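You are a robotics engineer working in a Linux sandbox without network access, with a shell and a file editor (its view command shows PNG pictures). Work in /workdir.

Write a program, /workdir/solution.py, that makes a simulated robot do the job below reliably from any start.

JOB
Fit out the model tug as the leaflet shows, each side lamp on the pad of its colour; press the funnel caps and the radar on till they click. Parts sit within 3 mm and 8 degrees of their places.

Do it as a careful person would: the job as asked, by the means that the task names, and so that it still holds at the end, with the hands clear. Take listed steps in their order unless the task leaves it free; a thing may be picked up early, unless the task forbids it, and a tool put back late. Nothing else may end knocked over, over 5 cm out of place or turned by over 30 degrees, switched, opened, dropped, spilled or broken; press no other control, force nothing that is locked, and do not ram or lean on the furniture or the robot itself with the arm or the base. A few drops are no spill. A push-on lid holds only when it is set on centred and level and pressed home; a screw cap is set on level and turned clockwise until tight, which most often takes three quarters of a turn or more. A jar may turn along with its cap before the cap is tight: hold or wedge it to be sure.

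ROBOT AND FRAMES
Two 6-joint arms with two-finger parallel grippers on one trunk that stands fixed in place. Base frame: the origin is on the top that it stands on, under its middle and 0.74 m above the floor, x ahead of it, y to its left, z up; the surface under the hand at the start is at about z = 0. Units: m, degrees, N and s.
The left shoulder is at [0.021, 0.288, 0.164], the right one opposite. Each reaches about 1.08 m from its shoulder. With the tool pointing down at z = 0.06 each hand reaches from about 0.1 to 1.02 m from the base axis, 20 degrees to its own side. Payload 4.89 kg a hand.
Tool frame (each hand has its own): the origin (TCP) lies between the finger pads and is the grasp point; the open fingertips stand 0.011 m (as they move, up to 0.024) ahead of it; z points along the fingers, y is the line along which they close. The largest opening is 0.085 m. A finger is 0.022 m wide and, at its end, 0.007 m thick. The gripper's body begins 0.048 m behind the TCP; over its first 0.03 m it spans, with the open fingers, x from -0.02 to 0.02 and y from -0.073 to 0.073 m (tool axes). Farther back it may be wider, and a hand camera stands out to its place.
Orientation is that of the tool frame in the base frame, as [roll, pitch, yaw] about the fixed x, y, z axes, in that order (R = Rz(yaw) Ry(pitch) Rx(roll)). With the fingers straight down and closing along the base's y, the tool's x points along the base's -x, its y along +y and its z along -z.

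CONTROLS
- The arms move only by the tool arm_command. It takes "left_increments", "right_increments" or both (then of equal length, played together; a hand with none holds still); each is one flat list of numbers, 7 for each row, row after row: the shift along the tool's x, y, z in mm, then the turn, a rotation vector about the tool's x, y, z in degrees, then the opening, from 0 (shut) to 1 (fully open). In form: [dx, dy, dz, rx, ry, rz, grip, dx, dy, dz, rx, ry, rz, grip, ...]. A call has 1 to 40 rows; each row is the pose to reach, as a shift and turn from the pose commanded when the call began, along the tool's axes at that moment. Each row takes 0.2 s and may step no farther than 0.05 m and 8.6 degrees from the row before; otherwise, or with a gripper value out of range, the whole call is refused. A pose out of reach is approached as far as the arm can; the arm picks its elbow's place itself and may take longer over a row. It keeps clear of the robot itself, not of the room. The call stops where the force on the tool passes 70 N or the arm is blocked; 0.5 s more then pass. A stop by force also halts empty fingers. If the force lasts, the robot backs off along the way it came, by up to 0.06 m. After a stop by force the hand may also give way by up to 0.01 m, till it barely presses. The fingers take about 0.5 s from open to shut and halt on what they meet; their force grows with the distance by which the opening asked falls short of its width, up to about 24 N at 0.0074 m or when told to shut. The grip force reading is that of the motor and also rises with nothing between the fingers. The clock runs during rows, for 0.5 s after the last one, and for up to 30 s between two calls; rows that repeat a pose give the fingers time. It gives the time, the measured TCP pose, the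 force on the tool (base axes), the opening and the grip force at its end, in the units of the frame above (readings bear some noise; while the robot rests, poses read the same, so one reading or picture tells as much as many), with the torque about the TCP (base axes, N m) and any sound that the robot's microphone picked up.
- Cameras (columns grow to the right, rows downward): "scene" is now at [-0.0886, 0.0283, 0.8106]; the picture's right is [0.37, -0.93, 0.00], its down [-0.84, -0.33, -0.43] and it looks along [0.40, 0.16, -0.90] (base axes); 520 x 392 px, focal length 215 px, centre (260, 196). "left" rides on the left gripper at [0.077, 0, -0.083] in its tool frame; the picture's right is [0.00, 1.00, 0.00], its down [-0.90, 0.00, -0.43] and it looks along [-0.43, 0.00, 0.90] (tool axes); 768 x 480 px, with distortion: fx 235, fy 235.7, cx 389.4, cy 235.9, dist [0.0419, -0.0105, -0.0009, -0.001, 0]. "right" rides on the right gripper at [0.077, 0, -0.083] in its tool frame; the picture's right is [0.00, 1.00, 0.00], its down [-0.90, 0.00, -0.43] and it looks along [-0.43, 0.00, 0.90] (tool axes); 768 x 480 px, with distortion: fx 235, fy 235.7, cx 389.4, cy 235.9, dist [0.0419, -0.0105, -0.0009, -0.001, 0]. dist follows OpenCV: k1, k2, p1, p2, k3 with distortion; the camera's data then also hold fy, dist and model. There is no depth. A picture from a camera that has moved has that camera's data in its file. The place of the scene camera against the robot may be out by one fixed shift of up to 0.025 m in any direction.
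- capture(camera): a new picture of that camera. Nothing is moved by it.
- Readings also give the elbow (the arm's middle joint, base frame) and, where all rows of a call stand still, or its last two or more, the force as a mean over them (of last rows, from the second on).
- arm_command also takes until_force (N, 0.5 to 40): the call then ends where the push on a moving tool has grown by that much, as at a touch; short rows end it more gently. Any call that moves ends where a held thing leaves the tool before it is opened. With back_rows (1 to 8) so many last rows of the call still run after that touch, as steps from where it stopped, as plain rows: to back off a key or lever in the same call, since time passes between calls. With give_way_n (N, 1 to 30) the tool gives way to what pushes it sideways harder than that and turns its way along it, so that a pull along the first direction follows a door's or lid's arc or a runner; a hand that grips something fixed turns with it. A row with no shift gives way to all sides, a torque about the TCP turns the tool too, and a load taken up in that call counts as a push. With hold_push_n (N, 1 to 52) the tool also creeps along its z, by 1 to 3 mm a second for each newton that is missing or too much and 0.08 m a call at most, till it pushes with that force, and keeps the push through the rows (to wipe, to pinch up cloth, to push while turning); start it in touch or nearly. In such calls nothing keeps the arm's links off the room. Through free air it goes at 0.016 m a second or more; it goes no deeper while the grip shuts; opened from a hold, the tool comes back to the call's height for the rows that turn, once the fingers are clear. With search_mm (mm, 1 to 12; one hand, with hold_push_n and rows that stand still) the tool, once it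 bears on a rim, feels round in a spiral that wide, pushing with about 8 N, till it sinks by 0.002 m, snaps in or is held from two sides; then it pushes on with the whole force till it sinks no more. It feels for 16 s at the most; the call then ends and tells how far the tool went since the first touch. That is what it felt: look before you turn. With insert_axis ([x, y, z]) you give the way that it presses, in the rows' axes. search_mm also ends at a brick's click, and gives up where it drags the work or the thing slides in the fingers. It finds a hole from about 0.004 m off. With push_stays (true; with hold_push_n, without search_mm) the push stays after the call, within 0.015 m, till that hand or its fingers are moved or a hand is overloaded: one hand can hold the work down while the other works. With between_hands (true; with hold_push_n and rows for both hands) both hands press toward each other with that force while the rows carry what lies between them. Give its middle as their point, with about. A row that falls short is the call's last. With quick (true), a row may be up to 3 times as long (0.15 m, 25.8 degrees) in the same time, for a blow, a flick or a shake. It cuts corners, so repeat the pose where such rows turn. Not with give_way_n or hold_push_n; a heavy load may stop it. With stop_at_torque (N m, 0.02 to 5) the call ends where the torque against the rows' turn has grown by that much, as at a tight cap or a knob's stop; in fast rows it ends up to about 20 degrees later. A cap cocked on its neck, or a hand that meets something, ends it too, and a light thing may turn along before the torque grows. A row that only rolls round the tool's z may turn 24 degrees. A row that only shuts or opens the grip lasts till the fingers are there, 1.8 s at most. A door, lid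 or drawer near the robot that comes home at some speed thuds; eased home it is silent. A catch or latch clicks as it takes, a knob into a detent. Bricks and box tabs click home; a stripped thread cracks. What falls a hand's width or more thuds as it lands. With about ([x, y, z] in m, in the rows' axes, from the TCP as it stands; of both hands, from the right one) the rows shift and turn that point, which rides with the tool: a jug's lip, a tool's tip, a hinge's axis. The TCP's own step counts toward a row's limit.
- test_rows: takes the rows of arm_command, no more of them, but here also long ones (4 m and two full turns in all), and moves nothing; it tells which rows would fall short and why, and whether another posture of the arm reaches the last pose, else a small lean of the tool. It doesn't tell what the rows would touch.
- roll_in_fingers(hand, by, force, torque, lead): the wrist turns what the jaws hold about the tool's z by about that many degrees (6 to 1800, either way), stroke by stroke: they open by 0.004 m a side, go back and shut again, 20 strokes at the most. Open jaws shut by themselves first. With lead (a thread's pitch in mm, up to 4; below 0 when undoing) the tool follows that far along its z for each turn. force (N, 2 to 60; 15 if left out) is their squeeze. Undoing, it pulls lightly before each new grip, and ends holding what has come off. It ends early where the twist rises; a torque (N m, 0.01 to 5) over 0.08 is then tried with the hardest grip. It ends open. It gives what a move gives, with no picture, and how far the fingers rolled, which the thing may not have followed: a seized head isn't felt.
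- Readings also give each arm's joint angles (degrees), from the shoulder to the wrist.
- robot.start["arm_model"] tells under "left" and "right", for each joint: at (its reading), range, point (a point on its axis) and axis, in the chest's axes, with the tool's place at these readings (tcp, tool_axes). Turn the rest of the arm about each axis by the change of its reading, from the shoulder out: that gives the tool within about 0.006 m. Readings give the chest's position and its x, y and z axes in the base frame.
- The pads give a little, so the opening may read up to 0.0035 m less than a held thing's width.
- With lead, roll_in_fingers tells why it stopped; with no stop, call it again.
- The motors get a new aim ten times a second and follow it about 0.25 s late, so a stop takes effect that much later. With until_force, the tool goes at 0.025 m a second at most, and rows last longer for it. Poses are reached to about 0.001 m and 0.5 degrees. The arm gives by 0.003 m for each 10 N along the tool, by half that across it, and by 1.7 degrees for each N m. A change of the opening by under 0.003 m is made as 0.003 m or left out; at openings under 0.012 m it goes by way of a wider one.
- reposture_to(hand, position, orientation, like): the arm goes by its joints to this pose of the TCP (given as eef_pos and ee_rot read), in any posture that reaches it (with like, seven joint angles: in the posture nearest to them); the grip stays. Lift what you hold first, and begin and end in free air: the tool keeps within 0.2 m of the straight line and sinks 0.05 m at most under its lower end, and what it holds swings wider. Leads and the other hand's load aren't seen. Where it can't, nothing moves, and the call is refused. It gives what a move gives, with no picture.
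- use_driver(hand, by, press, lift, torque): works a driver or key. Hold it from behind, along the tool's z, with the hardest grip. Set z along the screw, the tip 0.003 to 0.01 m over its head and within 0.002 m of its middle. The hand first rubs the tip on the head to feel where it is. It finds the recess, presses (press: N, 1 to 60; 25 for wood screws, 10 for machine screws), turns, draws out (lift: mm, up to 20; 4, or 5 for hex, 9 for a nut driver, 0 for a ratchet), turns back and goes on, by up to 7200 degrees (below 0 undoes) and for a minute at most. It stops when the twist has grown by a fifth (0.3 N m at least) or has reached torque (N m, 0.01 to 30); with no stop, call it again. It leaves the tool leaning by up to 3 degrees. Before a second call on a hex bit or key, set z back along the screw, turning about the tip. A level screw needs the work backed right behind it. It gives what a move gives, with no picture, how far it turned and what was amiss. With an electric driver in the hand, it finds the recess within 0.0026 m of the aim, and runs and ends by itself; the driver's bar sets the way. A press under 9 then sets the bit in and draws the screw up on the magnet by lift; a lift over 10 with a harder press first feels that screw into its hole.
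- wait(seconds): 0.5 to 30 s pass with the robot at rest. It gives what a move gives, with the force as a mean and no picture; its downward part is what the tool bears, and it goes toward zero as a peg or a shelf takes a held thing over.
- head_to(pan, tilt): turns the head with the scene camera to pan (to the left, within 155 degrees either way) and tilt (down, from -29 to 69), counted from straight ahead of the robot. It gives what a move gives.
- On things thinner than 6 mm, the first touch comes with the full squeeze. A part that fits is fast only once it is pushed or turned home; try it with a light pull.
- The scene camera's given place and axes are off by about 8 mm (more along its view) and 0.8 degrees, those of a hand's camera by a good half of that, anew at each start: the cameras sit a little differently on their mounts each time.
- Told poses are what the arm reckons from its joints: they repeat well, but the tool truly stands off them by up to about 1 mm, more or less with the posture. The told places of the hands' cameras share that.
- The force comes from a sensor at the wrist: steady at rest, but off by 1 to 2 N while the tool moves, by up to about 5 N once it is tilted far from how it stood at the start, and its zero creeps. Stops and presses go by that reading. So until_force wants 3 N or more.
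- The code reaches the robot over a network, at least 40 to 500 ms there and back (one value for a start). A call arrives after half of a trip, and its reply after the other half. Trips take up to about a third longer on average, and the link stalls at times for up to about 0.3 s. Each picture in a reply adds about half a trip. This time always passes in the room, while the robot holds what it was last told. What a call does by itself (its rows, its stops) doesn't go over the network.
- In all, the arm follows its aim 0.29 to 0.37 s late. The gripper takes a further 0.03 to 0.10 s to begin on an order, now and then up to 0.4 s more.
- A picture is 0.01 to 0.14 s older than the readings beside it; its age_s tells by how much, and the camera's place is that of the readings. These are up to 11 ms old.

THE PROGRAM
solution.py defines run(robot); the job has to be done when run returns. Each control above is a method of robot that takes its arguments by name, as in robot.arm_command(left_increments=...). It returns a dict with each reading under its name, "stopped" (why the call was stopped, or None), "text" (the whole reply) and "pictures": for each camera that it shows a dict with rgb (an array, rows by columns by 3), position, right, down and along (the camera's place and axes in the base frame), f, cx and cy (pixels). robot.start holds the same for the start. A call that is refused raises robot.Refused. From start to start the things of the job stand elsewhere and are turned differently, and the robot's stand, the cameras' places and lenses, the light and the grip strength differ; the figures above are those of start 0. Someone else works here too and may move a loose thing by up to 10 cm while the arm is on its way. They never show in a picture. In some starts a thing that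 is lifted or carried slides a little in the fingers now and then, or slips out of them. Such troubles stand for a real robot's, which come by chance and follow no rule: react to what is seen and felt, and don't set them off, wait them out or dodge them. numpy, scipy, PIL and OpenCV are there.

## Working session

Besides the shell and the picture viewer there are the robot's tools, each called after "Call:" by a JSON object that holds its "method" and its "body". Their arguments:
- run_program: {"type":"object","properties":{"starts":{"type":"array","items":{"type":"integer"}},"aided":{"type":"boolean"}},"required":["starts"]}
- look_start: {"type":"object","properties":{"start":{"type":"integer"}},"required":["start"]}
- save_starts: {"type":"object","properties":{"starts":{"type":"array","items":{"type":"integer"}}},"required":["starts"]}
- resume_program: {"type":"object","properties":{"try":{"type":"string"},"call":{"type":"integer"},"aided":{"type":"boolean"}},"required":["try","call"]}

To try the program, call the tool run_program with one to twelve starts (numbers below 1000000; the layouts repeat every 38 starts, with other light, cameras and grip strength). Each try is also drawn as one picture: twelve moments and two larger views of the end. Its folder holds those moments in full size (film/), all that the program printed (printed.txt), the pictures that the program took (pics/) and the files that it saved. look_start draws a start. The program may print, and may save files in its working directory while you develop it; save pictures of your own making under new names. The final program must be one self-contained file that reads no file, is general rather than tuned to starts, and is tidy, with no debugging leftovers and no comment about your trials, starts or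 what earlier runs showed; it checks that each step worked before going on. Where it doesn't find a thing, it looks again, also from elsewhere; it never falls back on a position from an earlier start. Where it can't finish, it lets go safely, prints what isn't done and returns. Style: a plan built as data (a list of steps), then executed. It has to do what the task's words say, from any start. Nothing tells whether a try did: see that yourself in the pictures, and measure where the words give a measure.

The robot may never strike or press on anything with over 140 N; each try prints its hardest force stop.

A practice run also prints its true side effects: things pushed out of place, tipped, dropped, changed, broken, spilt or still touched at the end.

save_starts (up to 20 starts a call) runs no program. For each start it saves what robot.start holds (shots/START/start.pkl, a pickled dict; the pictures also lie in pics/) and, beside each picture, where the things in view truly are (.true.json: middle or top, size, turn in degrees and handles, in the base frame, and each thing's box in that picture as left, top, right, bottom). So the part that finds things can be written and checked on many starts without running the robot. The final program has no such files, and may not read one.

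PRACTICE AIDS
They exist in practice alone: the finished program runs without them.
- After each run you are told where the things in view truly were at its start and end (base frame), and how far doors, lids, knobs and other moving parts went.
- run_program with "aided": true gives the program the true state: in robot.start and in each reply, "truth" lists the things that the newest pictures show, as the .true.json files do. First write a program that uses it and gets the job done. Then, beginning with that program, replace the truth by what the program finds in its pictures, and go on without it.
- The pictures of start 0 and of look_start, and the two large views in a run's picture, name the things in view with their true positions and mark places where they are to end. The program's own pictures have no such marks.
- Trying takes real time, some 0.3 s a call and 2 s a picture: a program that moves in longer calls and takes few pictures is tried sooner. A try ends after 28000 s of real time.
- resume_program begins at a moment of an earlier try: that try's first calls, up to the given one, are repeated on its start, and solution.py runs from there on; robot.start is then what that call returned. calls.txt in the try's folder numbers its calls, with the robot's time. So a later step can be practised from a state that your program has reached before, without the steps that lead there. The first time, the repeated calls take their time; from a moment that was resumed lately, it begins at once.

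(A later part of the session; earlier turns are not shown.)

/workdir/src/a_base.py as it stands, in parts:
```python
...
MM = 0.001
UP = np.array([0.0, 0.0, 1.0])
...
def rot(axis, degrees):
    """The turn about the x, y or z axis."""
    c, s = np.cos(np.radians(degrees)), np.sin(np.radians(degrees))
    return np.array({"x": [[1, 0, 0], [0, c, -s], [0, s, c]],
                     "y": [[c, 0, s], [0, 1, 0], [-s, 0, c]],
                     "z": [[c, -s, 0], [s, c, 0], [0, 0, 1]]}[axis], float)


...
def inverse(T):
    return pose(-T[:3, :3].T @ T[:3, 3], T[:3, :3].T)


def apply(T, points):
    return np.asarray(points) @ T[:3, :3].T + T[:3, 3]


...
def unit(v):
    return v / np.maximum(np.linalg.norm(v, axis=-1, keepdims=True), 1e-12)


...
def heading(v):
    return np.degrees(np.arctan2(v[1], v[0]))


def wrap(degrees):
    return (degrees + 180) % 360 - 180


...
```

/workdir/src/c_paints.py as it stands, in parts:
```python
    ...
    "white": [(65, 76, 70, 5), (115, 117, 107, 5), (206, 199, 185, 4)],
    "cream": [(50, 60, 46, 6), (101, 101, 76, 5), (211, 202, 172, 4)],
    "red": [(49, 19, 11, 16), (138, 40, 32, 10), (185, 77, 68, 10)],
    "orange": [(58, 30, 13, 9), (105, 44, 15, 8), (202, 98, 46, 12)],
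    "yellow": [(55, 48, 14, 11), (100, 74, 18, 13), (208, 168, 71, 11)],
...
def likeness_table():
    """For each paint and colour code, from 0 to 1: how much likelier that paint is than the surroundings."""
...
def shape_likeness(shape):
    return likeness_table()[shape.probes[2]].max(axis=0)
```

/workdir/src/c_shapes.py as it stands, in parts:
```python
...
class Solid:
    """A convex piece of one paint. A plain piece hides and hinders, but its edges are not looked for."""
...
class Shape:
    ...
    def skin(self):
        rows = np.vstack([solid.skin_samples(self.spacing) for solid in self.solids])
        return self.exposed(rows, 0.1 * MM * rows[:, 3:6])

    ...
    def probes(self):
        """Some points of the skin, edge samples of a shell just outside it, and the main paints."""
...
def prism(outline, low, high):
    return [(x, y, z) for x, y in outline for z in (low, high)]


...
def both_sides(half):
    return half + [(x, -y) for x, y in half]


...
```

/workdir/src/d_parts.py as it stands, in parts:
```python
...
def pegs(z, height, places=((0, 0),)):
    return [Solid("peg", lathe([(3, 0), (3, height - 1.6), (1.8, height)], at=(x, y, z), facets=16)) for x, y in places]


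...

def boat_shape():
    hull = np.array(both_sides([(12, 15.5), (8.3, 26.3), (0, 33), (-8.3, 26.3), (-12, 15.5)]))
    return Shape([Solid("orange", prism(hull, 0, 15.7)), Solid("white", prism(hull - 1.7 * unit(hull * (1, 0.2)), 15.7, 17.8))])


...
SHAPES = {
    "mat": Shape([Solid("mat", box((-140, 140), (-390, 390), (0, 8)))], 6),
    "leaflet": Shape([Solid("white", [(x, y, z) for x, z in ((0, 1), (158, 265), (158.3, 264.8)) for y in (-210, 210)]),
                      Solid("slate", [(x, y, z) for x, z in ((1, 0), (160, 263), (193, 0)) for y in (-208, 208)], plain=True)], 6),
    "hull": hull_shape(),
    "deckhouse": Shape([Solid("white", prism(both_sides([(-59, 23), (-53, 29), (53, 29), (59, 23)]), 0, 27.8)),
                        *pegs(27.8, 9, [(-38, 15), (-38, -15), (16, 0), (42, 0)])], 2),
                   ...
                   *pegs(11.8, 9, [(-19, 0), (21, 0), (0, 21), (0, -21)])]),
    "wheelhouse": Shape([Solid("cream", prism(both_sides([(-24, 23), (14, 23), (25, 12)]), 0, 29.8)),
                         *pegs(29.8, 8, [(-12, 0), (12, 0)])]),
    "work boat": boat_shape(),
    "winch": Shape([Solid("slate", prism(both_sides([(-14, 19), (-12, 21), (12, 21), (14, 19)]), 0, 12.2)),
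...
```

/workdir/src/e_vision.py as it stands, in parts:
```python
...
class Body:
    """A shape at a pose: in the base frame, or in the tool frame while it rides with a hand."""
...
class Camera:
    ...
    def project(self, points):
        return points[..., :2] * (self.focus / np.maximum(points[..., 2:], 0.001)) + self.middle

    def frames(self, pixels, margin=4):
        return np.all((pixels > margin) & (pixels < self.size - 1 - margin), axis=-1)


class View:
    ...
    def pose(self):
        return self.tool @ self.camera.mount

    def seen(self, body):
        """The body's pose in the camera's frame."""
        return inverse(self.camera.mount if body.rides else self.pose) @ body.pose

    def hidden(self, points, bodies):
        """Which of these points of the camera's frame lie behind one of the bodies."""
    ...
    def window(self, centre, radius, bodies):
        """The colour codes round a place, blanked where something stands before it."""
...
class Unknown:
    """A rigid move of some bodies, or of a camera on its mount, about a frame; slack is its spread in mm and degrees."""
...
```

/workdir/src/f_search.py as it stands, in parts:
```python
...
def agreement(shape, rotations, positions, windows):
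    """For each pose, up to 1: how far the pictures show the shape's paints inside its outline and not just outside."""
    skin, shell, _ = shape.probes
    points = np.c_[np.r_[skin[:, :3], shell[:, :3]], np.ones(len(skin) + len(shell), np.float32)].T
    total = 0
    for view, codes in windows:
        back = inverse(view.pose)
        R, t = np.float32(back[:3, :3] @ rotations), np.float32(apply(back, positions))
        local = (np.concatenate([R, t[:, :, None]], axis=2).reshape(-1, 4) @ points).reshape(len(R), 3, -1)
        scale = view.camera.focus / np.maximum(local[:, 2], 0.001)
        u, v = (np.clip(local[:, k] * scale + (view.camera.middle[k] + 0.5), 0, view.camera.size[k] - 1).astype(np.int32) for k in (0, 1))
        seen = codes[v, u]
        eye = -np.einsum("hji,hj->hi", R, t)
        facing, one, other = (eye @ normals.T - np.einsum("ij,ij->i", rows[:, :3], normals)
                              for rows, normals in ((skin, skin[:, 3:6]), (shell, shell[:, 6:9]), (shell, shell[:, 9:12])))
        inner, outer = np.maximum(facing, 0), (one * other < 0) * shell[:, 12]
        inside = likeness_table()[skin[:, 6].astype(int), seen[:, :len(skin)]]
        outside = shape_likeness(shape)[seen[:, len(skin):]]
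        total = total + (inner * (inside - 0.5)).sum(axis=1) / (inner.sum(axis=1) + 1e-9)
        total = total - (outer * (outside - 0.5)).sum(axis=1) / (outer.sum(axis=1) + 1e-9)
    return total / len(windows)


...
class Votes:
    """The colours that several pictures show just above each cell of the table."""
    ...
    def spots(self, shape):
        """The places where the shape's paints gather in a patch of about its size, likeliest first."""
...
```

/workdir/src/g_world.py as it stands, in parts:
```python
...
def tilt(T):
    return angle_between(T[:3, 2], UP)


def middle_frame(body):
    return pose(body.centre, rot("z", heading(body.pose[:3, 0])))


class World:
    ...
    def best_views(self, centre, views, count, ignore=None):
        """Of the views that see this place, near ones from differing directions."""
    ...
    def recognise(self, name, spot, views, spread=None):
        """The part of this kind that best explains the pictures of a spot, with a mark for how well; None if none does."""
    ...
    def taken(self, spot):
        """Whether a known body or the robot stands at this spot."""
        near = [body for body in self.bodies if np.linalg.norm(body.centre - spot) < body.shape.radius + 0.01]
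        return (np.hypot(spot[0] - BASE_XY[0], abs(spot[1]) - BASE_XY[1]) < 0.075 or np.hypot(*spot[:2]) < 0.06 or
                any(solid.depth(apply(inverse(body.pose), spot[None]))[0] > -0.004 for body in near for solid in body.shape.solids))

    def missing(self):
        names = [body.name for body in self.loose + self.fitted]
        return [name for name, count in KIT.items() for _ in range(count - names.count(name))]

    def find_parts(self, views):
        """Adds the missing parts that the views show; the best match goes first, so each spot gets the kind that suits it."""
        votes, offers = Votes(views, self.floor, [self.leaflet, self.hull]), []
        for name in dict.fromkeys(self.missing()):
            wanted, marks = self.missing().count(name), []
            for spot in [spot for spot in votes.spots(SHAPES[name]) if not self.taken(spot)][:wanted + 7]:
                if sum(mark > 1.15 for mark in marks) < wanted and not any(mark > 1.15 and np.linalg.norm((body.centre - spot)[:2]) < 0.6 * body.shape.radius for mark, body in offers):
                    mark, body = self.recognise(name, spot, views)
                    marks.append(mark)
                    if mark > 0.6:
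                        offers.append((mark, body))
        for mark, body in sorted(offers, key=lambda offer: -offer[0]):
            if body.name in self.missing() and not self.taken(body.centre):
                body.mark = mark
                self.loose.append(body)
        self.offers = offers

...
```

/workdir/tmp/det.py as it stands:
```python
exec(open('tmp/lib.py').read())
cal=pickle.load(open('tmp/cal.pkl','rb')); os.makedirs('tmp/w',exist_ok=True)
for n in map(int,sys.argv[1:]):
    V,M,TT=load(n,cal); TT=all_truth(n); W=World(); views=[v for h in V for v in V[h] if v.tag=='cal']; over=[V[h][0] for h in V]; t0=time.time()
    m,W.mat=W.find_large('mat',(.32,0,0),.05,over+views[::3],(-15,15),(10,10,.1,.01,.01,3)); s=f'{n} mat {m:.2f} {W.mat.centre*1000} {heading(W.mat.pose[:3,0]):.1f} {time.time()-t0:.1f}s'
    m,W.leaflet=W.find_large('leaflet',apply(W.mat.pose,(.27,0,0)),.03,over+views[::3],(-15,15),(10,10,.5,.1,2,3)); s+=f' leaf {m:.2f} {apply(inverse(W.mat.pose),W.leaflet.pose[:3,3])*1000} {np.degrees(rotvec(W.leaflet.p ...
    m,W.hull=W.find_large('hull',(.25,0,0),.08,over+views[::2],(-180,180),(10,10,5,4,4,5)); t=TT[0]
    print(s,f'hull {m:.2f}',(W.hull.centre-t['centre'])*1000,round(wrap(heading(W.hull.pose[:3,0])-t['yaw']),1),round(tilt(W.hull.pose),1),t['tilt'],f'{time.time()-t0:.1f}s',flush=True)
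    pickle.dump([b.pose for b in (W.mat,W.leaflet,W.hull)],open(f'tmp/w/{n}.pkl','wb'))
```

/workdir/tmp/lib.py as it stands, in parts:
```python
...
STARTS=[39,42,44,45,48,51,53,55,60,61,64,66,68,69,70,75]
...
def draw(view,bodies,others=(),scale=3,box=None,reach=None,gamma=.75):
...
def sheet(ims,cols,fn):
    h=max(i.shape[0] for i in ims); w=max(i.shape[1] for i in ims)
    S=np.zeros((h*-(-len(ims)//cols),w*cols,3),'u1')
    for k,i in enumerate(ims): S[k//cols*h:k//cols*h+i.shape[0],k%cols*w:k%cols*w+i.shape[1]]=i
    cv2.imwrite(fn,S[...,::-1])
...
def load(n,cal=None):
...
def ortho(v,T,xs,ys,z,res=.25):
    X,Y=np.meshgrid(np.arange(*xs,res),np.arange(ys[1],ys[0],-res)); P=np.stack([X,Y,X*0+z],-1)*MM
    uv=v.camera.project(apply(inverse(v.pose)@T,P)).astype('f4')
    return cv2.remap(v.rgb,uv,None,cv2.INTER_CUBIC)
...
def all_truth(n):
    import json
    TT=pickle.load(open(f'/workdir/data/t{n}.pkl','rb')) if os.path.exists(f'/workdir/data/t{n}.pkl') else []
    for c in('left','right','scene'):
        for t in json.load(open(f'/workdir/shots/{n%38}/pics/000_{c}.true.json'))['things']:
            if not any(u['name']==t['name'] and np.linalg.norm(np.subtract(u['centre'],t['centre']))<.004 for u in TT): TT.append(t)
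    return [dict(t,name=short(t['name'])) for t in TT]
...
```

```bash
cd /workdir; export OMP_NUM_THREADS=1; python - <<'E'
s=open('src/d_parts.py').read()
s=s.replace('((0, 1), (158, 265), (158.3, 264.8))','((0, 4), (152, 268), (152.3, 267.8))').replace('((1, 0), (160, 263), (193, 0))','((-1, 0), (154, 266), (193, 0))')
open('src/d_parts.py','w').write(s)
E
cat > tmp/det2.py <<'E'
exec(open('tmp/lib.py').read())
cal=pickle.load(open('tmp/cal.pkl','rb'))
for n in map(int,sys.argv[1:]):
    V,M,TT=load(n,cal); TT=[t for t in all_truth(n) if t['name'] in KIT]; W=World(); views=[v for h in V for v in V[h] if v.tag=='cal']; t0=time.time()
    P=pickle.load(open(f'tmp/w/{n}.pkl','rb')); W.mat,W.leaflet,W.hull=[Body(k,SHAPES[k],T) for k,T in zip(('mat','leaflet','hull'),P)]
    W.find_parts(views); s=f'{n} {time.time()-t0:.0f}s missing {W.missing()} truth {len(TT)}:'
    used=[]
    for b in W.loose:
        c=[t for t in TT if t['name']==b.name and np.linalg.norm(b.centre-t['centre'])<.012]
        if not c: s+=f' ?{b.name}({b.mark:.2f},{(b.centre*1000).round()},{tilt(b.pose):.0f})'; continue
        t=c[0]; used.append(t); e=np.linalg.norm((b.centre-t['centre'])[:2])*1000; dt=tilt(b.pose)-t['tilt']
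        dy=wrap(heading(b.pose[:3,0])-t['yaw']) if b.name not in ROUND and t['tilt']<20 else 0
        if b.name in TWO_WAY: dy=wrap(2*dy)/2
        if e>2.5 or abs(dt)>8 or abs(dy)>6 or b.mark<.9: s+=f' {b.name}({b.mark:.2f} e{e:.1f} t{t["tilt"]}{dt:+.0f} y{dy:.0f})'
    s+=' UNFOUND '+str([(t['name'],t['centre'],t['tilt']) for t in TT if not any(t is u for u in used)])
    print(s,flush=True)
    pickle.dump([(b.name,b.pose,b.mark) for b in W.loose],open(f'tmp/w/p{n}.pkl','wb'))
E
(python tmp/det.py 39 42 44 45 48 51 53 55 > tmp/a.txt &  python tmp/det.py 60 61 64 66 68 69 70 75 > tmp/b.txt; wait); cut -c 45-130 tmp/a.txt | head -4;  python tmp/det2.py 39 & python tmp/det2.py 42; wait
```

```text
leaf 0.34 [184.45  -5.95   0.18] [ 0.14 -1.11  3.94] hull 0.27 [-0.12  0.76 -1.02] -0.
 leaf 0.46 [172.61   1.99  -0.65] [ 0.09 -1.23 -4.05] hull 0.23 [ 0.1   0.15 -0.81] -0
leaf 0.38 [179.72 -17.36  -0.8 ] [-0.15 -1.83 -0.6 ] hull 0.27 [1.04 0.29 0.32] 0.5 3.
 leaf 0.42 [172.58 -11.82  -0.24] [ 0.02 -1.78 -0.83] hull 0.23 [-0.06 -0.42 -1.18] -0
39 12s missing [] truth 19: wheelhouse(0.88 e1.6 t10-0 y-1) winch(0.81 e1.2 t0+1 y-0) work boat(0.80 e0.7 t0+2 y-0) UNFOUND []
42 12s missing [] truth 19: roof(0.89 e0.3 t14-1 y-0) bollard(0.84 e0.5 t0+0 y0) wheelhouse(0.74 e1.6 t0+2 y-13) winch(0.68 e0.1 t0+1 y0) work boat(0.62 e0.1 t0+1 y-1) UNFOUND []
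```

```bash
cd /workdir; export OMP_NUM_THREADS=1; (python tmp/det2.py 44 45 48 51 53 55 60 > tmp/a.txt &  python tmp/det2.py 61 64 66 68 69 70 75 > tmp/b.txt; wait); cat tmp/a.txt tmp/b.txt
```

```text
44 11s missing [] truth 19: bollard(0.89 e0.7 t83-1 y0) searchlight(0.88 e0.3 t92-0 y0) winch(0.88 e0.2 t0+0 y0) work boat(0.83 e0.6 t0+1 y1) wheelhouse(0.72 e1.6 t14-1 y5) UNFOUND []
45 12s missing [] truth 19: green lamp(0.90 e0.8 t0+3 y0) radar(0.89 e1.0 t90+5 y0) work boat(0.82 e0.9 t0+4 y-0) winch(0.67 e3.0 t28-8 y0) wheelhouse(0.64 e3.9 t0+1 y89) UNFOUND []
48 10s missing ['work boat'] truth 18: ?funnel cap(0.94,[ 217. -392.   12.],31) wheelhouse(0.88 e0.3 t0+0 y0) winch(0.66 e0.3 t0+2 y-0) UNFOUND [('work boat', [0.355, 0.295, 0.017], 0)]
51 13s missing ['bollard'] truth 19: bollard(0.82 e0.5 t0+3 y0) roof(0.81 e0.6 t0+1 y0) work boat(0.80 e1.3 t14-0 y-0) winch(0.75 e0.4 t0+1 y1) UNFOUND [('bollard', [0.482, -0.087, 0.01], 0)]
53 12s missing ['wheelhouse'] truth 19: winch(0.78 e0.3 t0+1 y0) work boat(0.64 e0.3 t0+0 y-0) UNFOUND [('wheelhouse', [0.419, 0.207, 0.027], 0)]
55 10s missing ['wheelhouse'] truth 19: green lamp(0.89 e0.6 t0+1 y0) roof(0.86 e0.5 t0+0 y-0) bollard(0.85 e0.5 t0+0 y0) work boat(0.62 e0.5 t0+1 y-0) winch(0.61 e0.5 t21+1 y0) UNFOUND [('wheelhouse', [0.375, 0.085, 0.027], 0)]
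60 15s missing ['wheelhouse', 'winch', 'funnel cap'] truth 18: ?funnel cap(1.07,[ 219. -303.   16.],1) capstan(0.89 e0.5 t84-0 y0) funnel(0.88 e0.2 t0+1 y0) ?bollard(0.81,[ 255. -391.   14.],75) work boat(0.64 e0.4 t0+1 y-0) UNFOUND [('wheelhouse', [0.409, 0.256, 0.027], 0), ('winch', [0.274, 0.401, 0.023], 19), ('bollard', [0.442, -0.188, 0.007], 83), ('funnel cap', [0.254, -0.393, 0.013], 28)]
61 13s missing ['work boat'] truth 17: ?funnel cap(1.13,[ 201. -268.   16.],0) ?radar(1.00,[ 487. -123.    9.],86) bollard(0.72 e0.3 t0+0 y0) winch(0.66 e1.5 t27-12 y0) bollard(0.63 e1.4 t85-0 y0) wheelhouse(0.61 e8.8 t0+10 y-81) UNFOUND [('work boat', [0.38, 0.301, 0.017], 0)]
64 11s missing ['work boat'] truth 17: ?radar(1.02,[373.  71.  15.],95) winch(0.84 e0.6 t0+1 y-1) ?funnel cap(0.66,[ 478. -338.   15.],34) UNFOUND [('work boat', [0.403, 0.256, 0.017], 0)]
66 14s missing [] truth 19: bollard(0.87 e0.5 t0+0 y0) roof(0.83 e0.3 t0+1 y0) winch(0.73 e0.4 t0+1 y0) work boat(0.68 e0.2 t0+0 y-0) UNFOUND []
68 9s missing [] truth 18: ?radar(1.08,[ 443. -299.    8.],119) wheelhouse(0.73 e3.7 t12-9 y-4) winch(0.70 e0.4 t0+0 y-1) work boat(0.64 e0.2 t0+0 y-0) UNFOUND []
69 12s missing [] truth 19: bollard(0.87 e0.1 t0+0 y0) winch(0.82 e0.5 t0+1 y0) work boat(0.82 e0.5 t23-1 y0) wheelhouse(0.61 e7.7 t12-11 y-95) UNFOUND []
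70 12s missing ['bollard'] truth 17: ?radar(1.09,[457. 131.  15.],89) ?funnel cap(0.95,[ 187. -325.   12.],31) bollard(0.77 e0.9 t85-2 y0) winch(0.76 e0.1 t0+1 y-0) work boat(0.74 e0.2 t0+2 y-0) ?wheelhouse(0.67,[211.  86.  34.],85) UNFOUND [('wheelhouse', [0.386, 0.451, 0.026], 17), ('bollard', [0.494, -0.002, 0.007], 85)]
75 12s missing ['wheelhouse'] truth 18: ?funnel cap(1.24,[ 329. -429.   16.],1) searchlight(0.89 e3.5 t90-25 y0) winch(0.74 e0.3 t0+0 y-0) work boat(0.72 e0.3 t0+2 y0) UNFOUND [('wheelhouse', [0.251, 0.173, 0.027], 0)]
```

```bash
cd /workdir; export OMP_NUM_THREADS=1; cat > tmp/t.py <<'E'
exec(open('tmp/lib.py').read())
cal=pickle.load(open('tmp/cal.pkl','rb')); ims=[]
for a in sys.argv[1:]:
    n,name=a.split(':'); n=int(n); name=name.replace('_',' ')
    V,M,TT=load(n,cal); t=[t for t in all_truth(n) if t['name']==name][0]; W=World(); views=[v for h in V for v in V[h] if v.tag=='cal']
    P=pickle.load(open(f'tmp/w/{n}.pkl','rb')); W.mat,W.leaflet,W.hull=[Body(k,SHAPES[k],T) for k,T in zip(('mat','leaflet','hull'),P)]
    S=SHAPES[name]; R=rot('z',t['yaw']); b=Body(name,S,pose(np.array(t['centre'])-R@S.centre,R))
    vs=W.best_views(b.centre,views,4); win=[(v,v.window(b.centre,1.4*S.radius+.006,W.bodies)) for v in vs]
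    print(a,'agree',[round(float(agreement(S,b.pose[None,:3,:3],b.pose[None,:3,3],[w])[0]),2) for w in win], 'spots',[round(np.linalg.norm((s-b.centre)[:2])*1000) for s in Votes(views,W.floor,[W.leaflet,W.hull]).spots(S) if not W.taken(s)][:8])
    for v in (vs*2)[:4]:
        im=draw(v,[b],W.bodies,scale=240,gamma=1); ims.append(im)
        uv=v.camera.project(apply(v.seen(b),[0,0,.029 if name=='wheelhouse' else .0178])).astype(int); print('   top',v.rgb[uv[1],uv[0]],end='')
    print()
sheet(ims,8,'tmp/o.png')
E
python tmp/t.py 53:wheelhouse 55:wheelhouse 60:wheelhouse 45:wheelhouse 48:work_boat 61:work_boat 64:work_boat 55:work_boat 42:winch 48:winch
```

```text
53:wheelhouse agree [0.59, 0.44, 0.54, 0.44] spots [5, 791, 765, 168, 718, 726, 713, 836]
   top [255 244 211]   top [235 218 188]   top [255 255 224]   top [115 114  97]
55:wheelhouse agree [0.38, 0.3, 0.66, 0.34] spots [1, 282, 73, 328, 351, 169, 491, 266]
   top [111 114  94]   top [238 226 195]   top [205 191 157]   top [233 219 184]
60:wheelhouse agree [0.2, 0.26, 0.38, 0.51] spots [6, 250, 210, 879, 99, 924, 911, 241]
   top [225 203 162]   top [212 188 148]   top [238 212 173]   top [89 93 76]
45:wheelhouse agree [0.45, 0.59, 0.62, 0.46] spots [2, 316, 116, 137, 340, 251, 197, 289]
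   top [253 238 205]   top [212 199 164]   top [246 232 201]   top [223 203 162]
48:work_boat agree [0.22, 0.37, 0.59, 0.57] spots [4, 243, 143, 172, 130, 179, 182, 186]
   top [245 235 215]   top [253 243 222]   top [161 165 152]   top [255 250 228]
61:work_boat agree [0.36, 0.21, 0.49, 0.36] spots [8, 610, 125, 126, 123, 91, 147, 218]
   top [216 208 190]   top [213 205 191]   top [124 126 117]   top [216 207 194]
64:work_boat agree [0.47, 0.52, 0.37, 0.49] spots [9, 507, 110, 74, 209, 82, 248, 283]
   top [255 255 255]   top [255 255 248]   top [255 255 255]   top [102 118 116]
55:work_boat agree [0.43, 0.51, 0.39, 0.53] spots [361, 7, 293, 234, 363, 333, 281, 318]
   top [215 207 186]   top [212 205 180]   top [199 191 172]   top [202 193 173]
42:winch agree [0.57, 0.21, 0.48, 0.36] spots [5, 667, 619, 419, 106, 126, 85, 551]
   top [178 161 115]   top [76 69 51]   top [192 176 133]   top [175 160 117]
48:winch agree [0.4, 0.5, 0.47, 0.49] spots [2, 766, 218, 548, 774, 866, 706, 555]
   top [203 173 121]   top [210 179 127]   top [204 174 121]   top [57 51 35]
```

View /workdir/tmp/o.png

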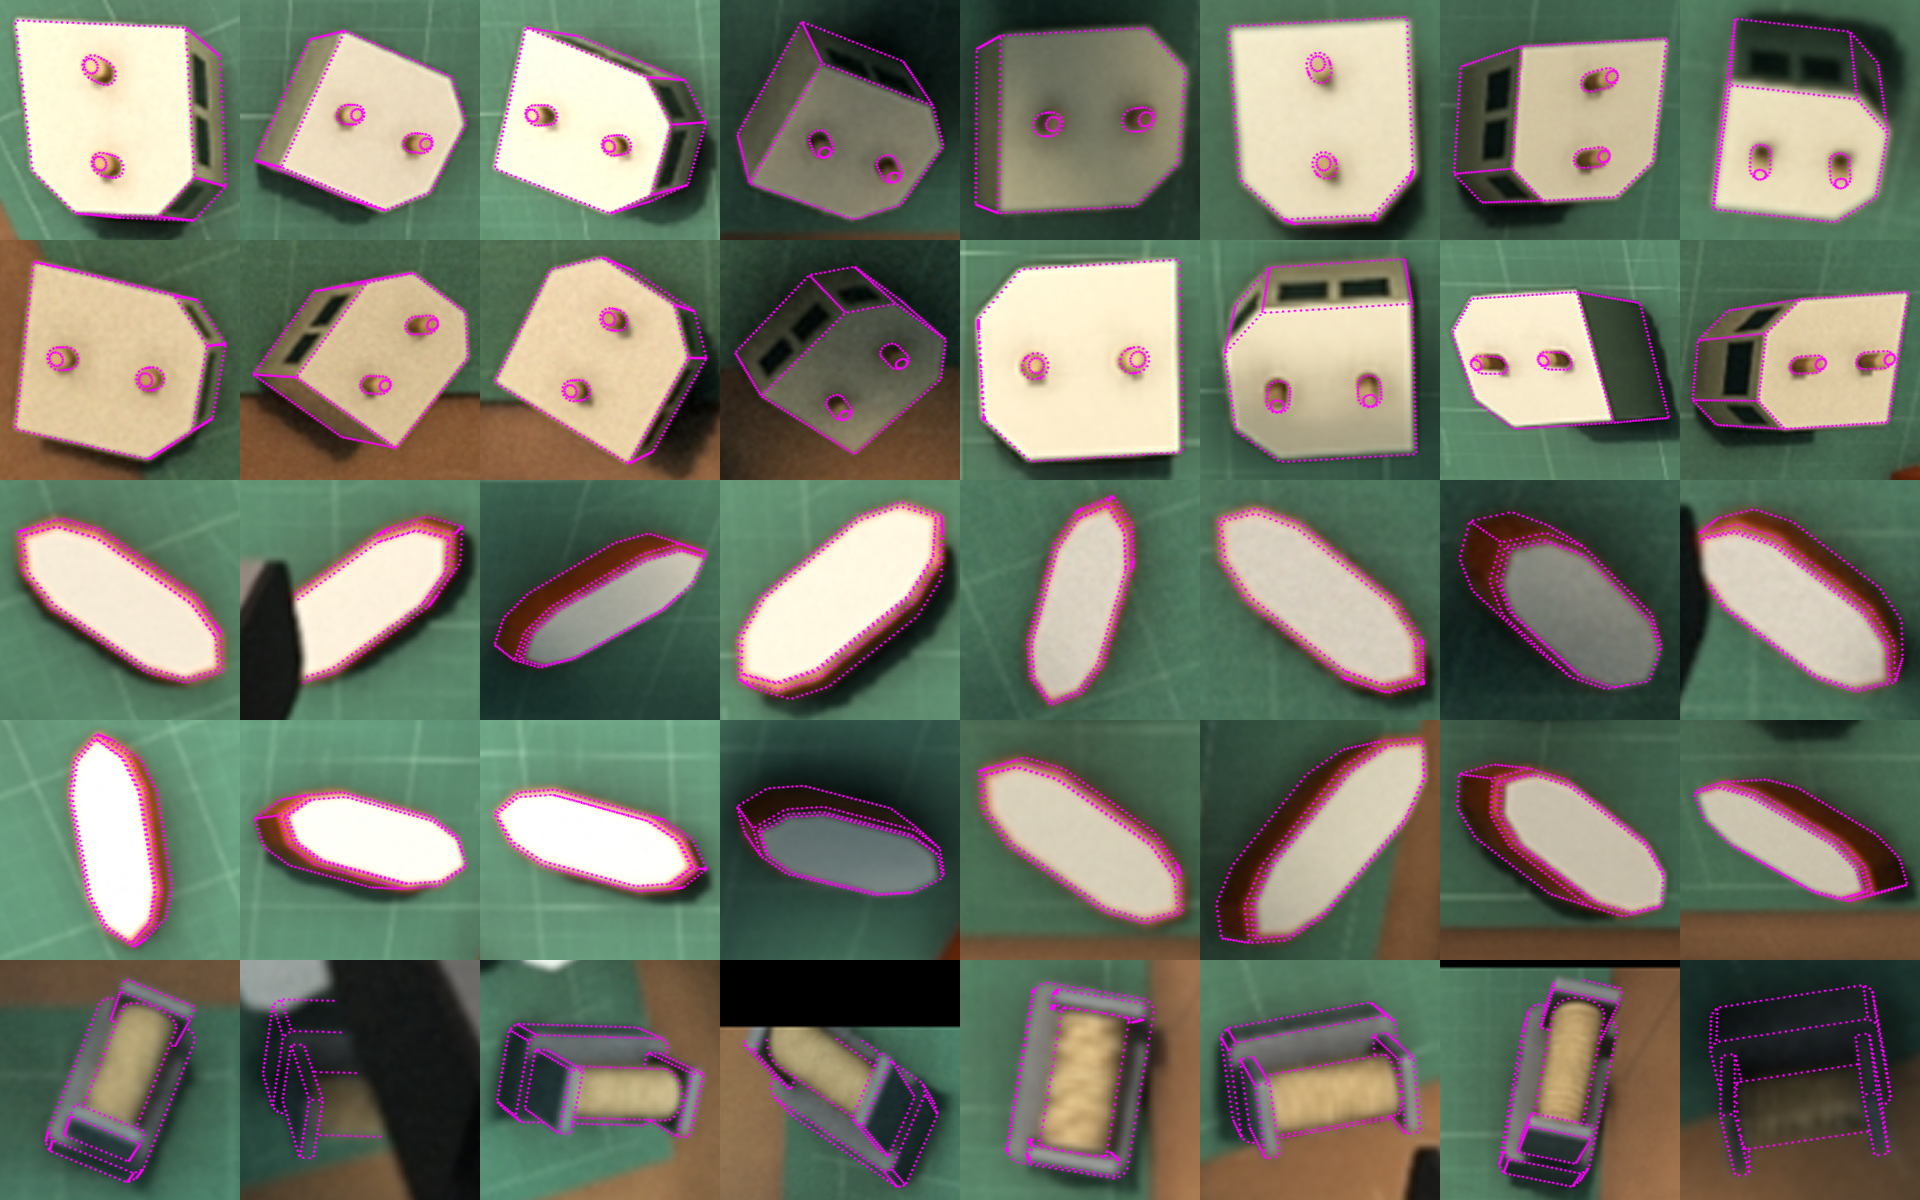

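```bash
cd /workdir; export OMP_NUM_THREADS=1; cat > tmp/t2.py <<'E'
exec(open('tmp/lib.py').read())
cal=pickle.load(open('tmp/cal.pkl','rb')); ims=[]
for a in sys.argv[1:]:
    n,name=a.split(':'); n=int(n); name=name.replace('_',' ')
    V,M,TT=load(n,cal); t=[t for t in all_truth(n) if t['name']==name][0]; W=World(); views=[v for h in V for v in V[h] if v.tag=='cal']
    P=pickle.load(open(f'tmp/w/{n}.pkl','rb')); W.mat,W.leaflet,W.hull=[Body(k,SHAPES[k],T) for k,T in zip(('mat','leaflet','hull'),P)]
    S=SHAPES[name]; R=rot('z',t['yaw']); b=Body(name,S,pose(np.array(t['centre'])-R@S.centre,R))
    vs=W.best_views(b.centre,views,4); win=[(v,v.window(b.centre,1.4*S.radius+.006,W.bodies)) for v in vs]
    for v,c in win:
        L=shape_likeness(S)[c]; keep=v.rgb; v.rgb=np.repeat((L*255).astype('u1')[...,None],3,2)
        uv=v.camera.project(apply(inverse(v.pose),b.centre)); r=50; im=draw(v,[b],W.bodies,scale=240,gamma=1,box=(uv[0]-r,uv[1]-r,uv[0]+r,uv[1]+r)); ims.append(im); v.rgb=keep
    print(len(S.probes[0]),len(S.probes[1]),S.probes[2],len(S.rests))
sheet(ims,8,'tmp/o.png')
E
python tmp/t2.py 53:wheelhouse 60:wheelhouse 48:work_boat 61:work_boat 42:winch 48:winch
```

```text
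240 56 [8] 12
240 56 [8] 12
240 82 [7, 10] 5
240 82 [7, 10] 5
240 96 [4, 6] 7
240 96 [4, 6] 7
```

View /workdir/tmp/o.png

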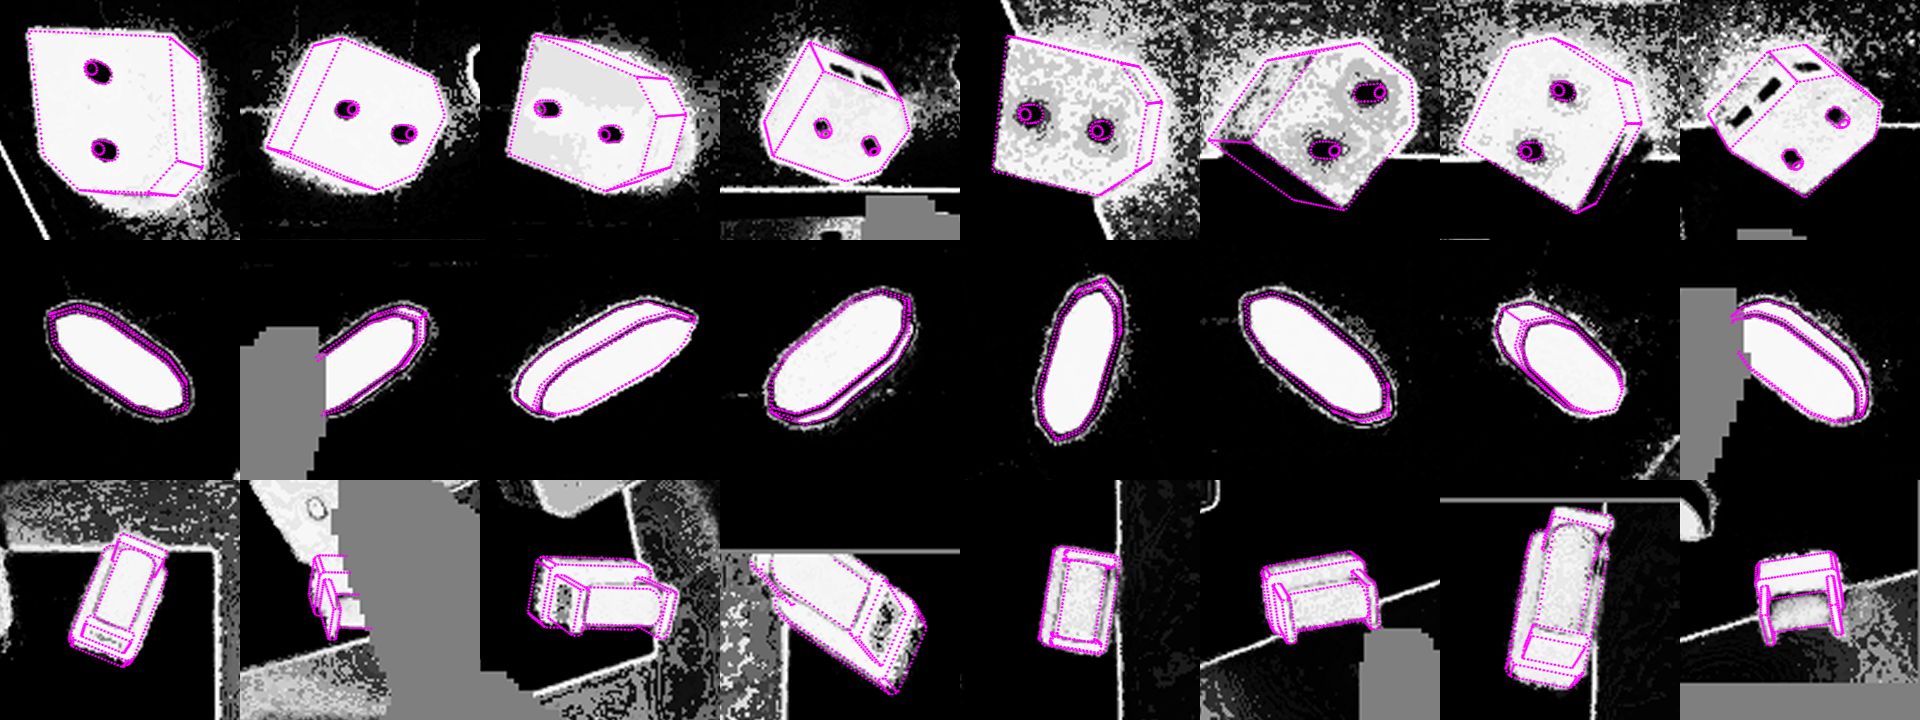

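```bash
cd /workdir; export OMP_NUM_THREADS=1; cat > tmp/t3.py <<'E'
exec(open('tmp/lib.py').read())
cal=pickle.load(open('tmp/cal.pkl','rb')); acc={}
F={'wheelhouse':[((-24,23),(14,23)),((14,23),(25,12)),((25,12),(25,-12)),((-24,-23),(-24,23))],'deckhouse':[((-53,29),(53,29)),((53,-29),(-53,-29)),((59,23),(59,-23)),((-59,-23),(-59,23))]}
for n in STARTS:
    V,M,TT=load(n,cal); TT=all_truth(n); views=[v for h in V for v in V[h] if v.tag!='over']
    for name in F:
        t=[t for t in TT if t['name']==name][0]
        if t['tilt']>1: continue
        S=SHAPES[name]; R=rot('z',t['yaw']); b=Body(name,S,pose(np.array(t['centre'])-R@S.centre,R))
        vs=[v for v in views if np.linalg.norm(v.pose[:3,3]-b.centre)<.33]
        fit([Unknown([b],middle_frame(b),(1,1,.5,.1,.1,1))],[(v,b) for v in vs],[],(2,1.5))
        for k,(p,q) in enumerate(F[name]):
            x=unit(np.r_[np.subtract(q,p),0.]); T=b.pose@pose(np.r_[p,0]*MM,np.c_[x,UP,np.cross(x,UP)]); L=np.linalg.norm(np.subtract(q,p))
            for v in vs:
                c=apply(T,[L/2*MM,.015,0]); d=v.pose[:3,3]-c; cs=-unit(d)@T[:3,2]; P=apply(inverse(v.pose),apply(T,np.array([[0,0,0],[L,0,0],[0,30,0],[L,30,0],[L/2,15,0]])*MM))
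                if cs>.35 and v.camera.frames(v.camera.project(P)).all() and not v.hidden(P,[]).any():
                    acc.setdefault((name,k),[]).append(ortho(v,T,(-3,L+3),(-3,33),0,.125).astype('f4'))
ims=[]
for k,a in sorted(acc.items()):
    m=np.median([i/np.percentile(i,70) for i in a],0); im=np.clip(m*190,0,255).astype('u1'); print(k,len(a))
    for x in range(24,im.shape[1],40): im[-6:,x]=(255,0,0)
    for y in range(24,im.shape[0],40): im[y,:6]=(255,0,0)
    ims.append(im)
sheet(ims,2,'tmp/o.png')
E
python tmp/t3.py
```

```text
('deckhouse', 0) 6
('deckhouse', 1) 8
('deckhouse', 2) 2
('deckhouse', 3) 7
('wheelhouse', 0) 27
('wheelhouse', 1) 19
('wheelhouse', 2) 15
('wheelhouse', 3) 16
```

View /workdir/tmp/o.png

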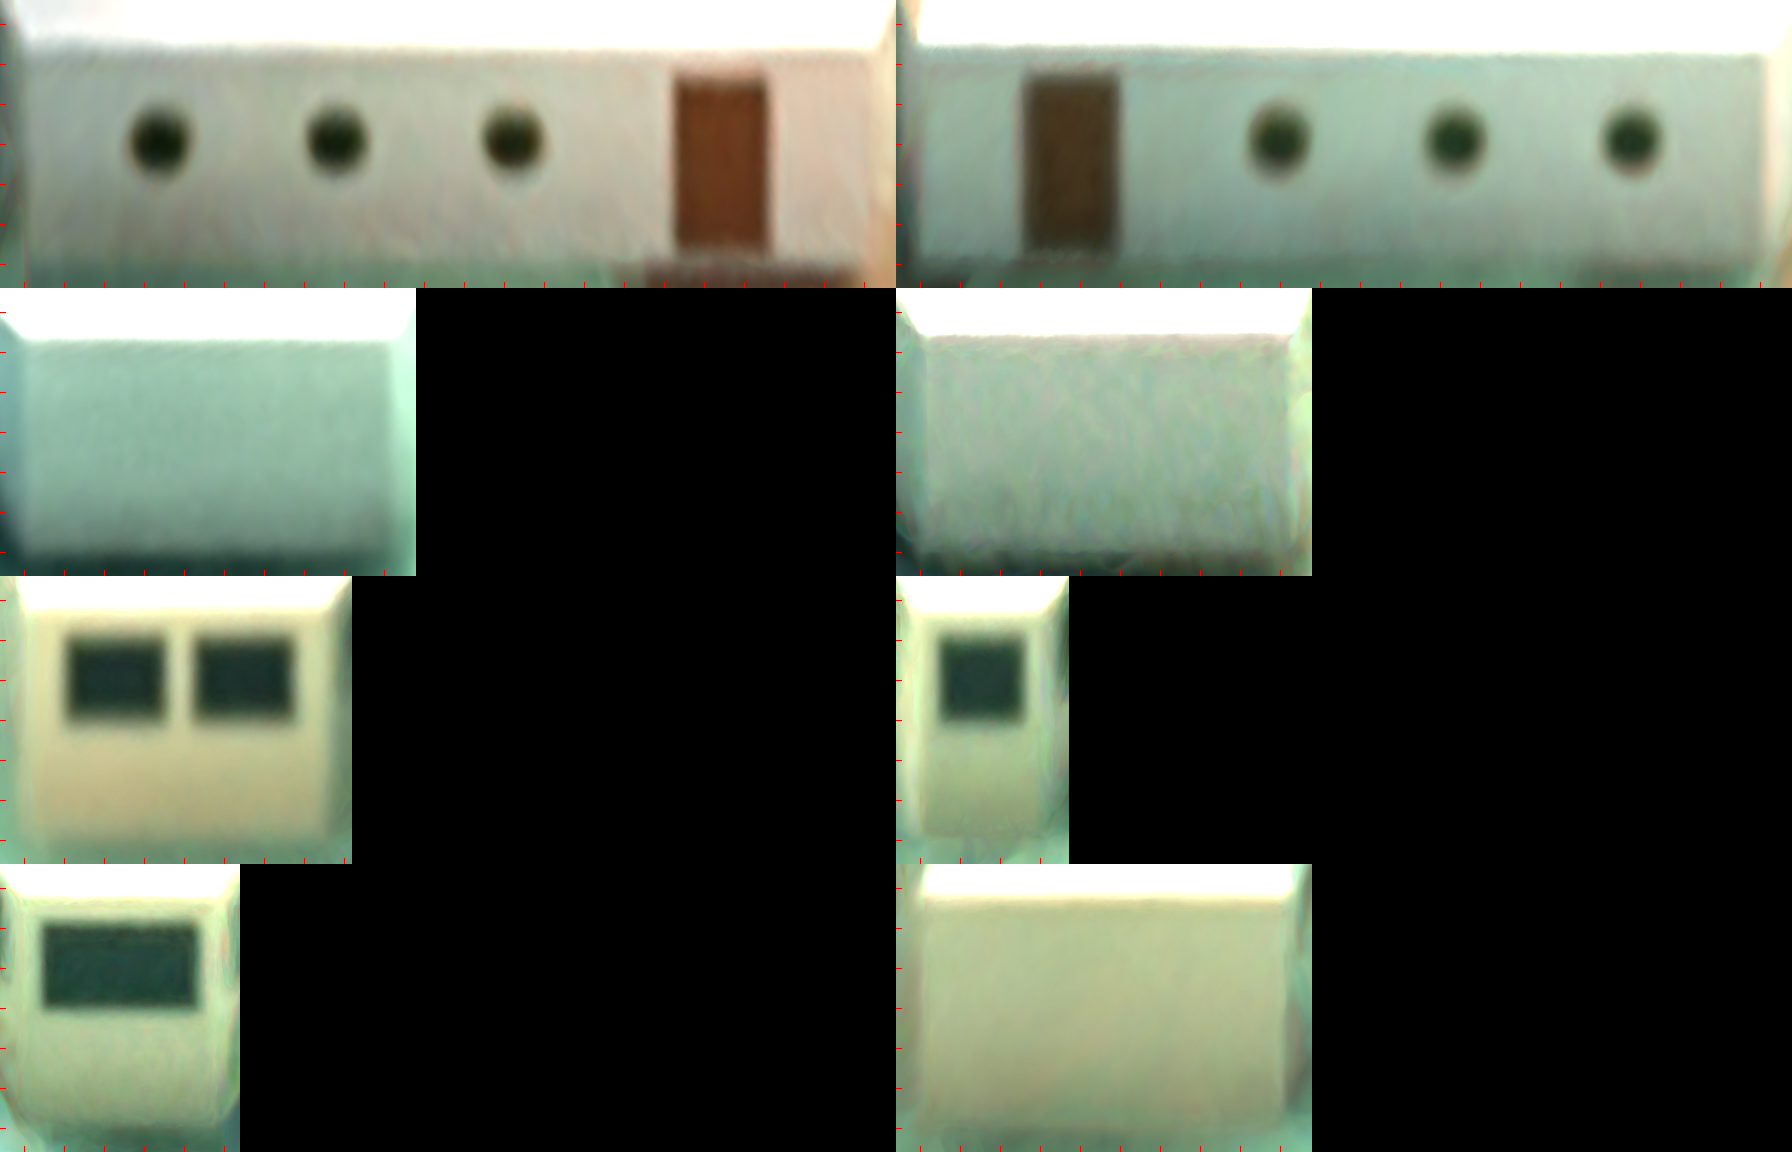

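```bash
cd /workdir; export OMP_NUM_THREADS=1; python - <<'E'
s=open('src/d_parts.py').read()
old=s[s.index('    "wheelhouse": Shape'):s.index('    "work boat"')]
s=s.replace(old,'    "wheelhouse": wheelhouse_shape(),\n')
s=s.replace('def boat_shape():','''def wheelhouse_shape():
    panes = [((-18.6, 23), (-6.4, 23)), ((-2.6, 23), (9.6, 23)), ((15.8, 21.2), (23.2, 13.8)), ((25, 9.8), (25, -9.8))]
    panes += [((a, -b), (c, -d)) for (a, b), (c, d) in panes[:3]]
    return Shape([Solid("cream", prism(both_sides([(-24, 23), (14, 23), (25, 12)]), 0, 29.8)), *pegs(29.8, 8, [(-12, 0), (12, 0)]),
                  *(Solid("black", prism([*pane, *np.array(pane) * 1.008], 15, 25.5)) for pane in panes)])


def boat_shape():''')
open('src/d_parts.py','w').write(s)
s=open('src/c_paints.py').read()
s=s.replace('"cream": [(50, 60, 46, 6), (101, 101, 76, 5), (211, 202, 172, 4)]','"cream": [(62, 64, 48, 5), (101, 101, 76, 5), (220, 206, 172, 4)]')
s=s.replace('(105, 44, 15, 8), (202, 98, 46, 12)]','(105, 44, 15, 8), (202, 98, 46, 12), (220, 140, 90, 7)]')
open('src/c_paints.py','w').write(s)
s=open('src/f_search.py').read()
s=s.replace("""        inside = likeness_table()[skin[:, 6].astype(int), seen[:, :len(skin)]]
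        outside = shape_likeness(shape)[seen[:, len(skin):]]
""","""        inside, outside = np.hsplit(shape_likeness(shape)[seen], [len(skin)])
        inside = np.maximum(0.4 * inside, likeness_table()[skin[:, 6].astype(int), seen[:, :len(skin)]])
""")
open('src/f_search.py','w').write(s)
s=open('src/g_world.py').read()
s=s.replace("if mark > 0.6:","if mark > 0.45:")
open('src/g_world.py','w').write(s)
E
sed -i 's/b.mark<.9/b.mark<.7/' tmp/det2.py
(python tmp/det2.py 39 44 45 48 51 53 55 60 > tmp/a.txt &  python tmp/det2.py 42 61 64 66 68 69 70 75 > tmp/b.txt; wait); cat tmp/a.txt tmp/b.txt
```

```text
39 11s missing [] truth 19: UNFOUND []
44 11s missing [] truth 19: work boat(0.67 e0.4 t0+2 y1) UNFOUND []
45 11s missing [] truth 19: UNFOUND []
48 12s missing [] truth 18: ?funnel cap(0.95,[ 216. -392.   12.],31) funnel cap(0.91 e0.4 t37-11 y0) work boat(0.60 e0.1 t0+1 y0) UNFOUND []
51 14s missing [] truth 19: ?bollard(0.62,[ 222. -592.    7.],84) UNFOUND [('bollard', [0.482, -0.087, 0.01], 0)]
53 11s missing [] truth 19: roof(1.22 e0.1 t0+179 y0) work boat(0.64 e0.3 t0+0 y-0) UNFOUND []
55 9s missing [] truth 19: winch(0.64 e0.5 t21+3 y0) work boat(0.60 e0.3 t0+1 y-0) UNFOUND []
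60 15s missing [] truth 18: ?funnel cap(1.05,[ 219. -303.   16.],0) ?bollard(0.83,[ 255. -390.   15.],87) winch(0.56 e4.8 t19-10 y1) work boat(0.52 e0.9 t0+3 y0) ?funnel cap(0.46,[ 222. -147.   19.],90) UNFOUND [('bollard', [0.442, -0.188, 0.007], 83), ('funnel cap', [0.254, -0.393, 0.013], 28)]
42 13s missing [] truth 19: work boat(0.67 e0.1 t0+1 y-0) UNFOUND []
61 11s missing [] truth 17: ?funnel cap(1.12,[ 201. -268.   16.],0) ?radar(1.02,[ 487. -123.    9.],85) winch(0.68 e5.7 t27-13 y0) bollard(0.61 e1.1 t85-0 y0) work boat(0.57 e0.4 t0+1 y-0) UNFOUND []
64 10s missing [] truth 17: ?radar(1.03,[373.  71.  15.],95) ?funnel cap(0.69,[ 483. -339.   13.],36) work boat(0.68 e0.6 t0+1 y-1) UNFOUND []
66 12s missing [] truth 19: searchlight(0.89 e0.6 t90+9 y0) work boat(0.64 e0.1 t0+3 y0) UNFOUND []
68 9s missing [] truth 18: ?radar(1.10,[ 443. -299.    8.],119) work boat(0.64 e0.2 t0+1 y-0) UNFOUND []
69 10s missing [] truth 19: UNFOUND []
70 11s missing ['bollard'] truth 17: ?radar(1.10,[457. 131.  15.],90) ?funnel cap(0.96,[ 187. -325.   12.],31) bollard(0.73 e1.0 t85+13 y0) wheelhouse(0.59 e2.1 t17-16 y-173) UNFOUND [('bollard', [0.494, -0.002, 0.007], 85)]
75 12s missing [] truth 18: ?funnel cap(1.25,[ 329. -429.   16.],1) searchlight(0.86 e1.5 t90+18 y0) wheelhouse(0.64 e1.7 t0+178 y1) UNFOUND []
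```

```bash
cd /workdir; export OMP_NUM_THREADS=1; cat > tmp/t4.py <<'E'
exec(open('tmp/lib.py').read())
cal=pickle.load(open('tmp/cal.pkl','rb')); ims=[]
for a in sys.argv[1:]:
    n,name,x,y=a.split(':'); n=int(n); name=name.replace('_',' '); c=np.array([float(x),float(y),.012])
    V,M,TT=load(n,cal); W=World(); views=[v for h in V for v in V[h] if v.tag=='cal']
    P=pickle.load(open(f'tmp/w/{n}.pkl','rb')); W.mat,W.leaflet,W.hull=[Body(k,SHAPES[k],T) for k,T in zip(('mat','leaflet','hull'),P)]
    S=SHAPES[name]; vs=W.best_views(c,views,4); m,b=W.recognise(name,c,views)
    print(a,round(m,2),b and (b.centre*1000,round(tilt(b.pose))),len(vs),'spots',[round(np.linalg.norm((s-c)[:2])*1000) for s in Votes(views,W.floor,[W.leaflet,W.hull]).spots(S) if not W.taken(s)][:18])
    for v in (vs*4)[:4]:
        uv=v.camera.project(apply(inverse(v.pose),c)); r=30; ims.append(draw(v,[b] if b else [],W.bodies,scale=240,gamma=.8,box=(uv[0]-r,uv[1]-r,uv[0]+r,uv[1]+r)))
sheet(ims,8,'tmp/o.png')
E
python tmp/t4.py 51:bollard:.482:-.087 70:bollard:.494:-.002 60:bollard:.442:-.188 60:funnel_cap:.254:-.393 70:wheelhouse:.386:.451 61:winch:.274:.401 64:funnel_cap:.48:-.339 75:searchlight:.3:0
```

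```text
51:bollard:.482:-.087 0.86 (array([481.57, -86.63,  11.21]), 2) 4 spots [230, 253, 97, 277, 589, 184, 440, 538, 733, 566, 196, 544, 701, 586, 382, 1, 657, 213]
70:bollard:.494:-.002 0.58 (array([494.37,  -3.03,   5.62]), 84) 4 spots [345, 272, 149, 442, 139, 323, 171, 277, 586, 256, 43, 1, 249, 231, 172, 656, 638, 666]
60:bollard:.442:-.188 0.65 (array([ 441.26, -187.23,    7.49]), 74) 4 spots [108, 276, 250, 598, 70, 196, 154, 422, 224, 398, 236, 0, 264, 220, 210, 717, 765, 793]
60:funnel_cap:.254:-.393 0.76 (array([ 255.42, -388.61,   13.03]), 87) 4 spots [781, 555, 97, 2, 217, 252, 288, 867, 124, 900, 367, 263, 916, 810, 158, 278, 831, 687]
70:wheelhouse:.386:.451 0.61 (array([385.76, 449.39,  26.15]), 1) 4 spots [6, 273, 272, 222, 110, 430, 210, 780, 413, 1029, 798, 966, 554, 235, 688, 468, 512, 1014]
61:winch:.274:.401 0 None 4 spots [99, 171, 178, 674, 729, 563, 997, 294, 62, 732, 148, 370, 296, 692, 187, 423, 970, 141]
64:funnel_cap:.48:-.339 0.66 (array([ 479.91, -336.26,   13.78]), 24) 4 spots [217, 1, 132, 244, 296, 924, 885, 858, 905, 311, 614, 241, 580, 986, 347, 938, 937, 703]
75:searchlight:.3:0 0 None 0 spots [449, 403, 283, 358, 366, 156, 299, 372]
```

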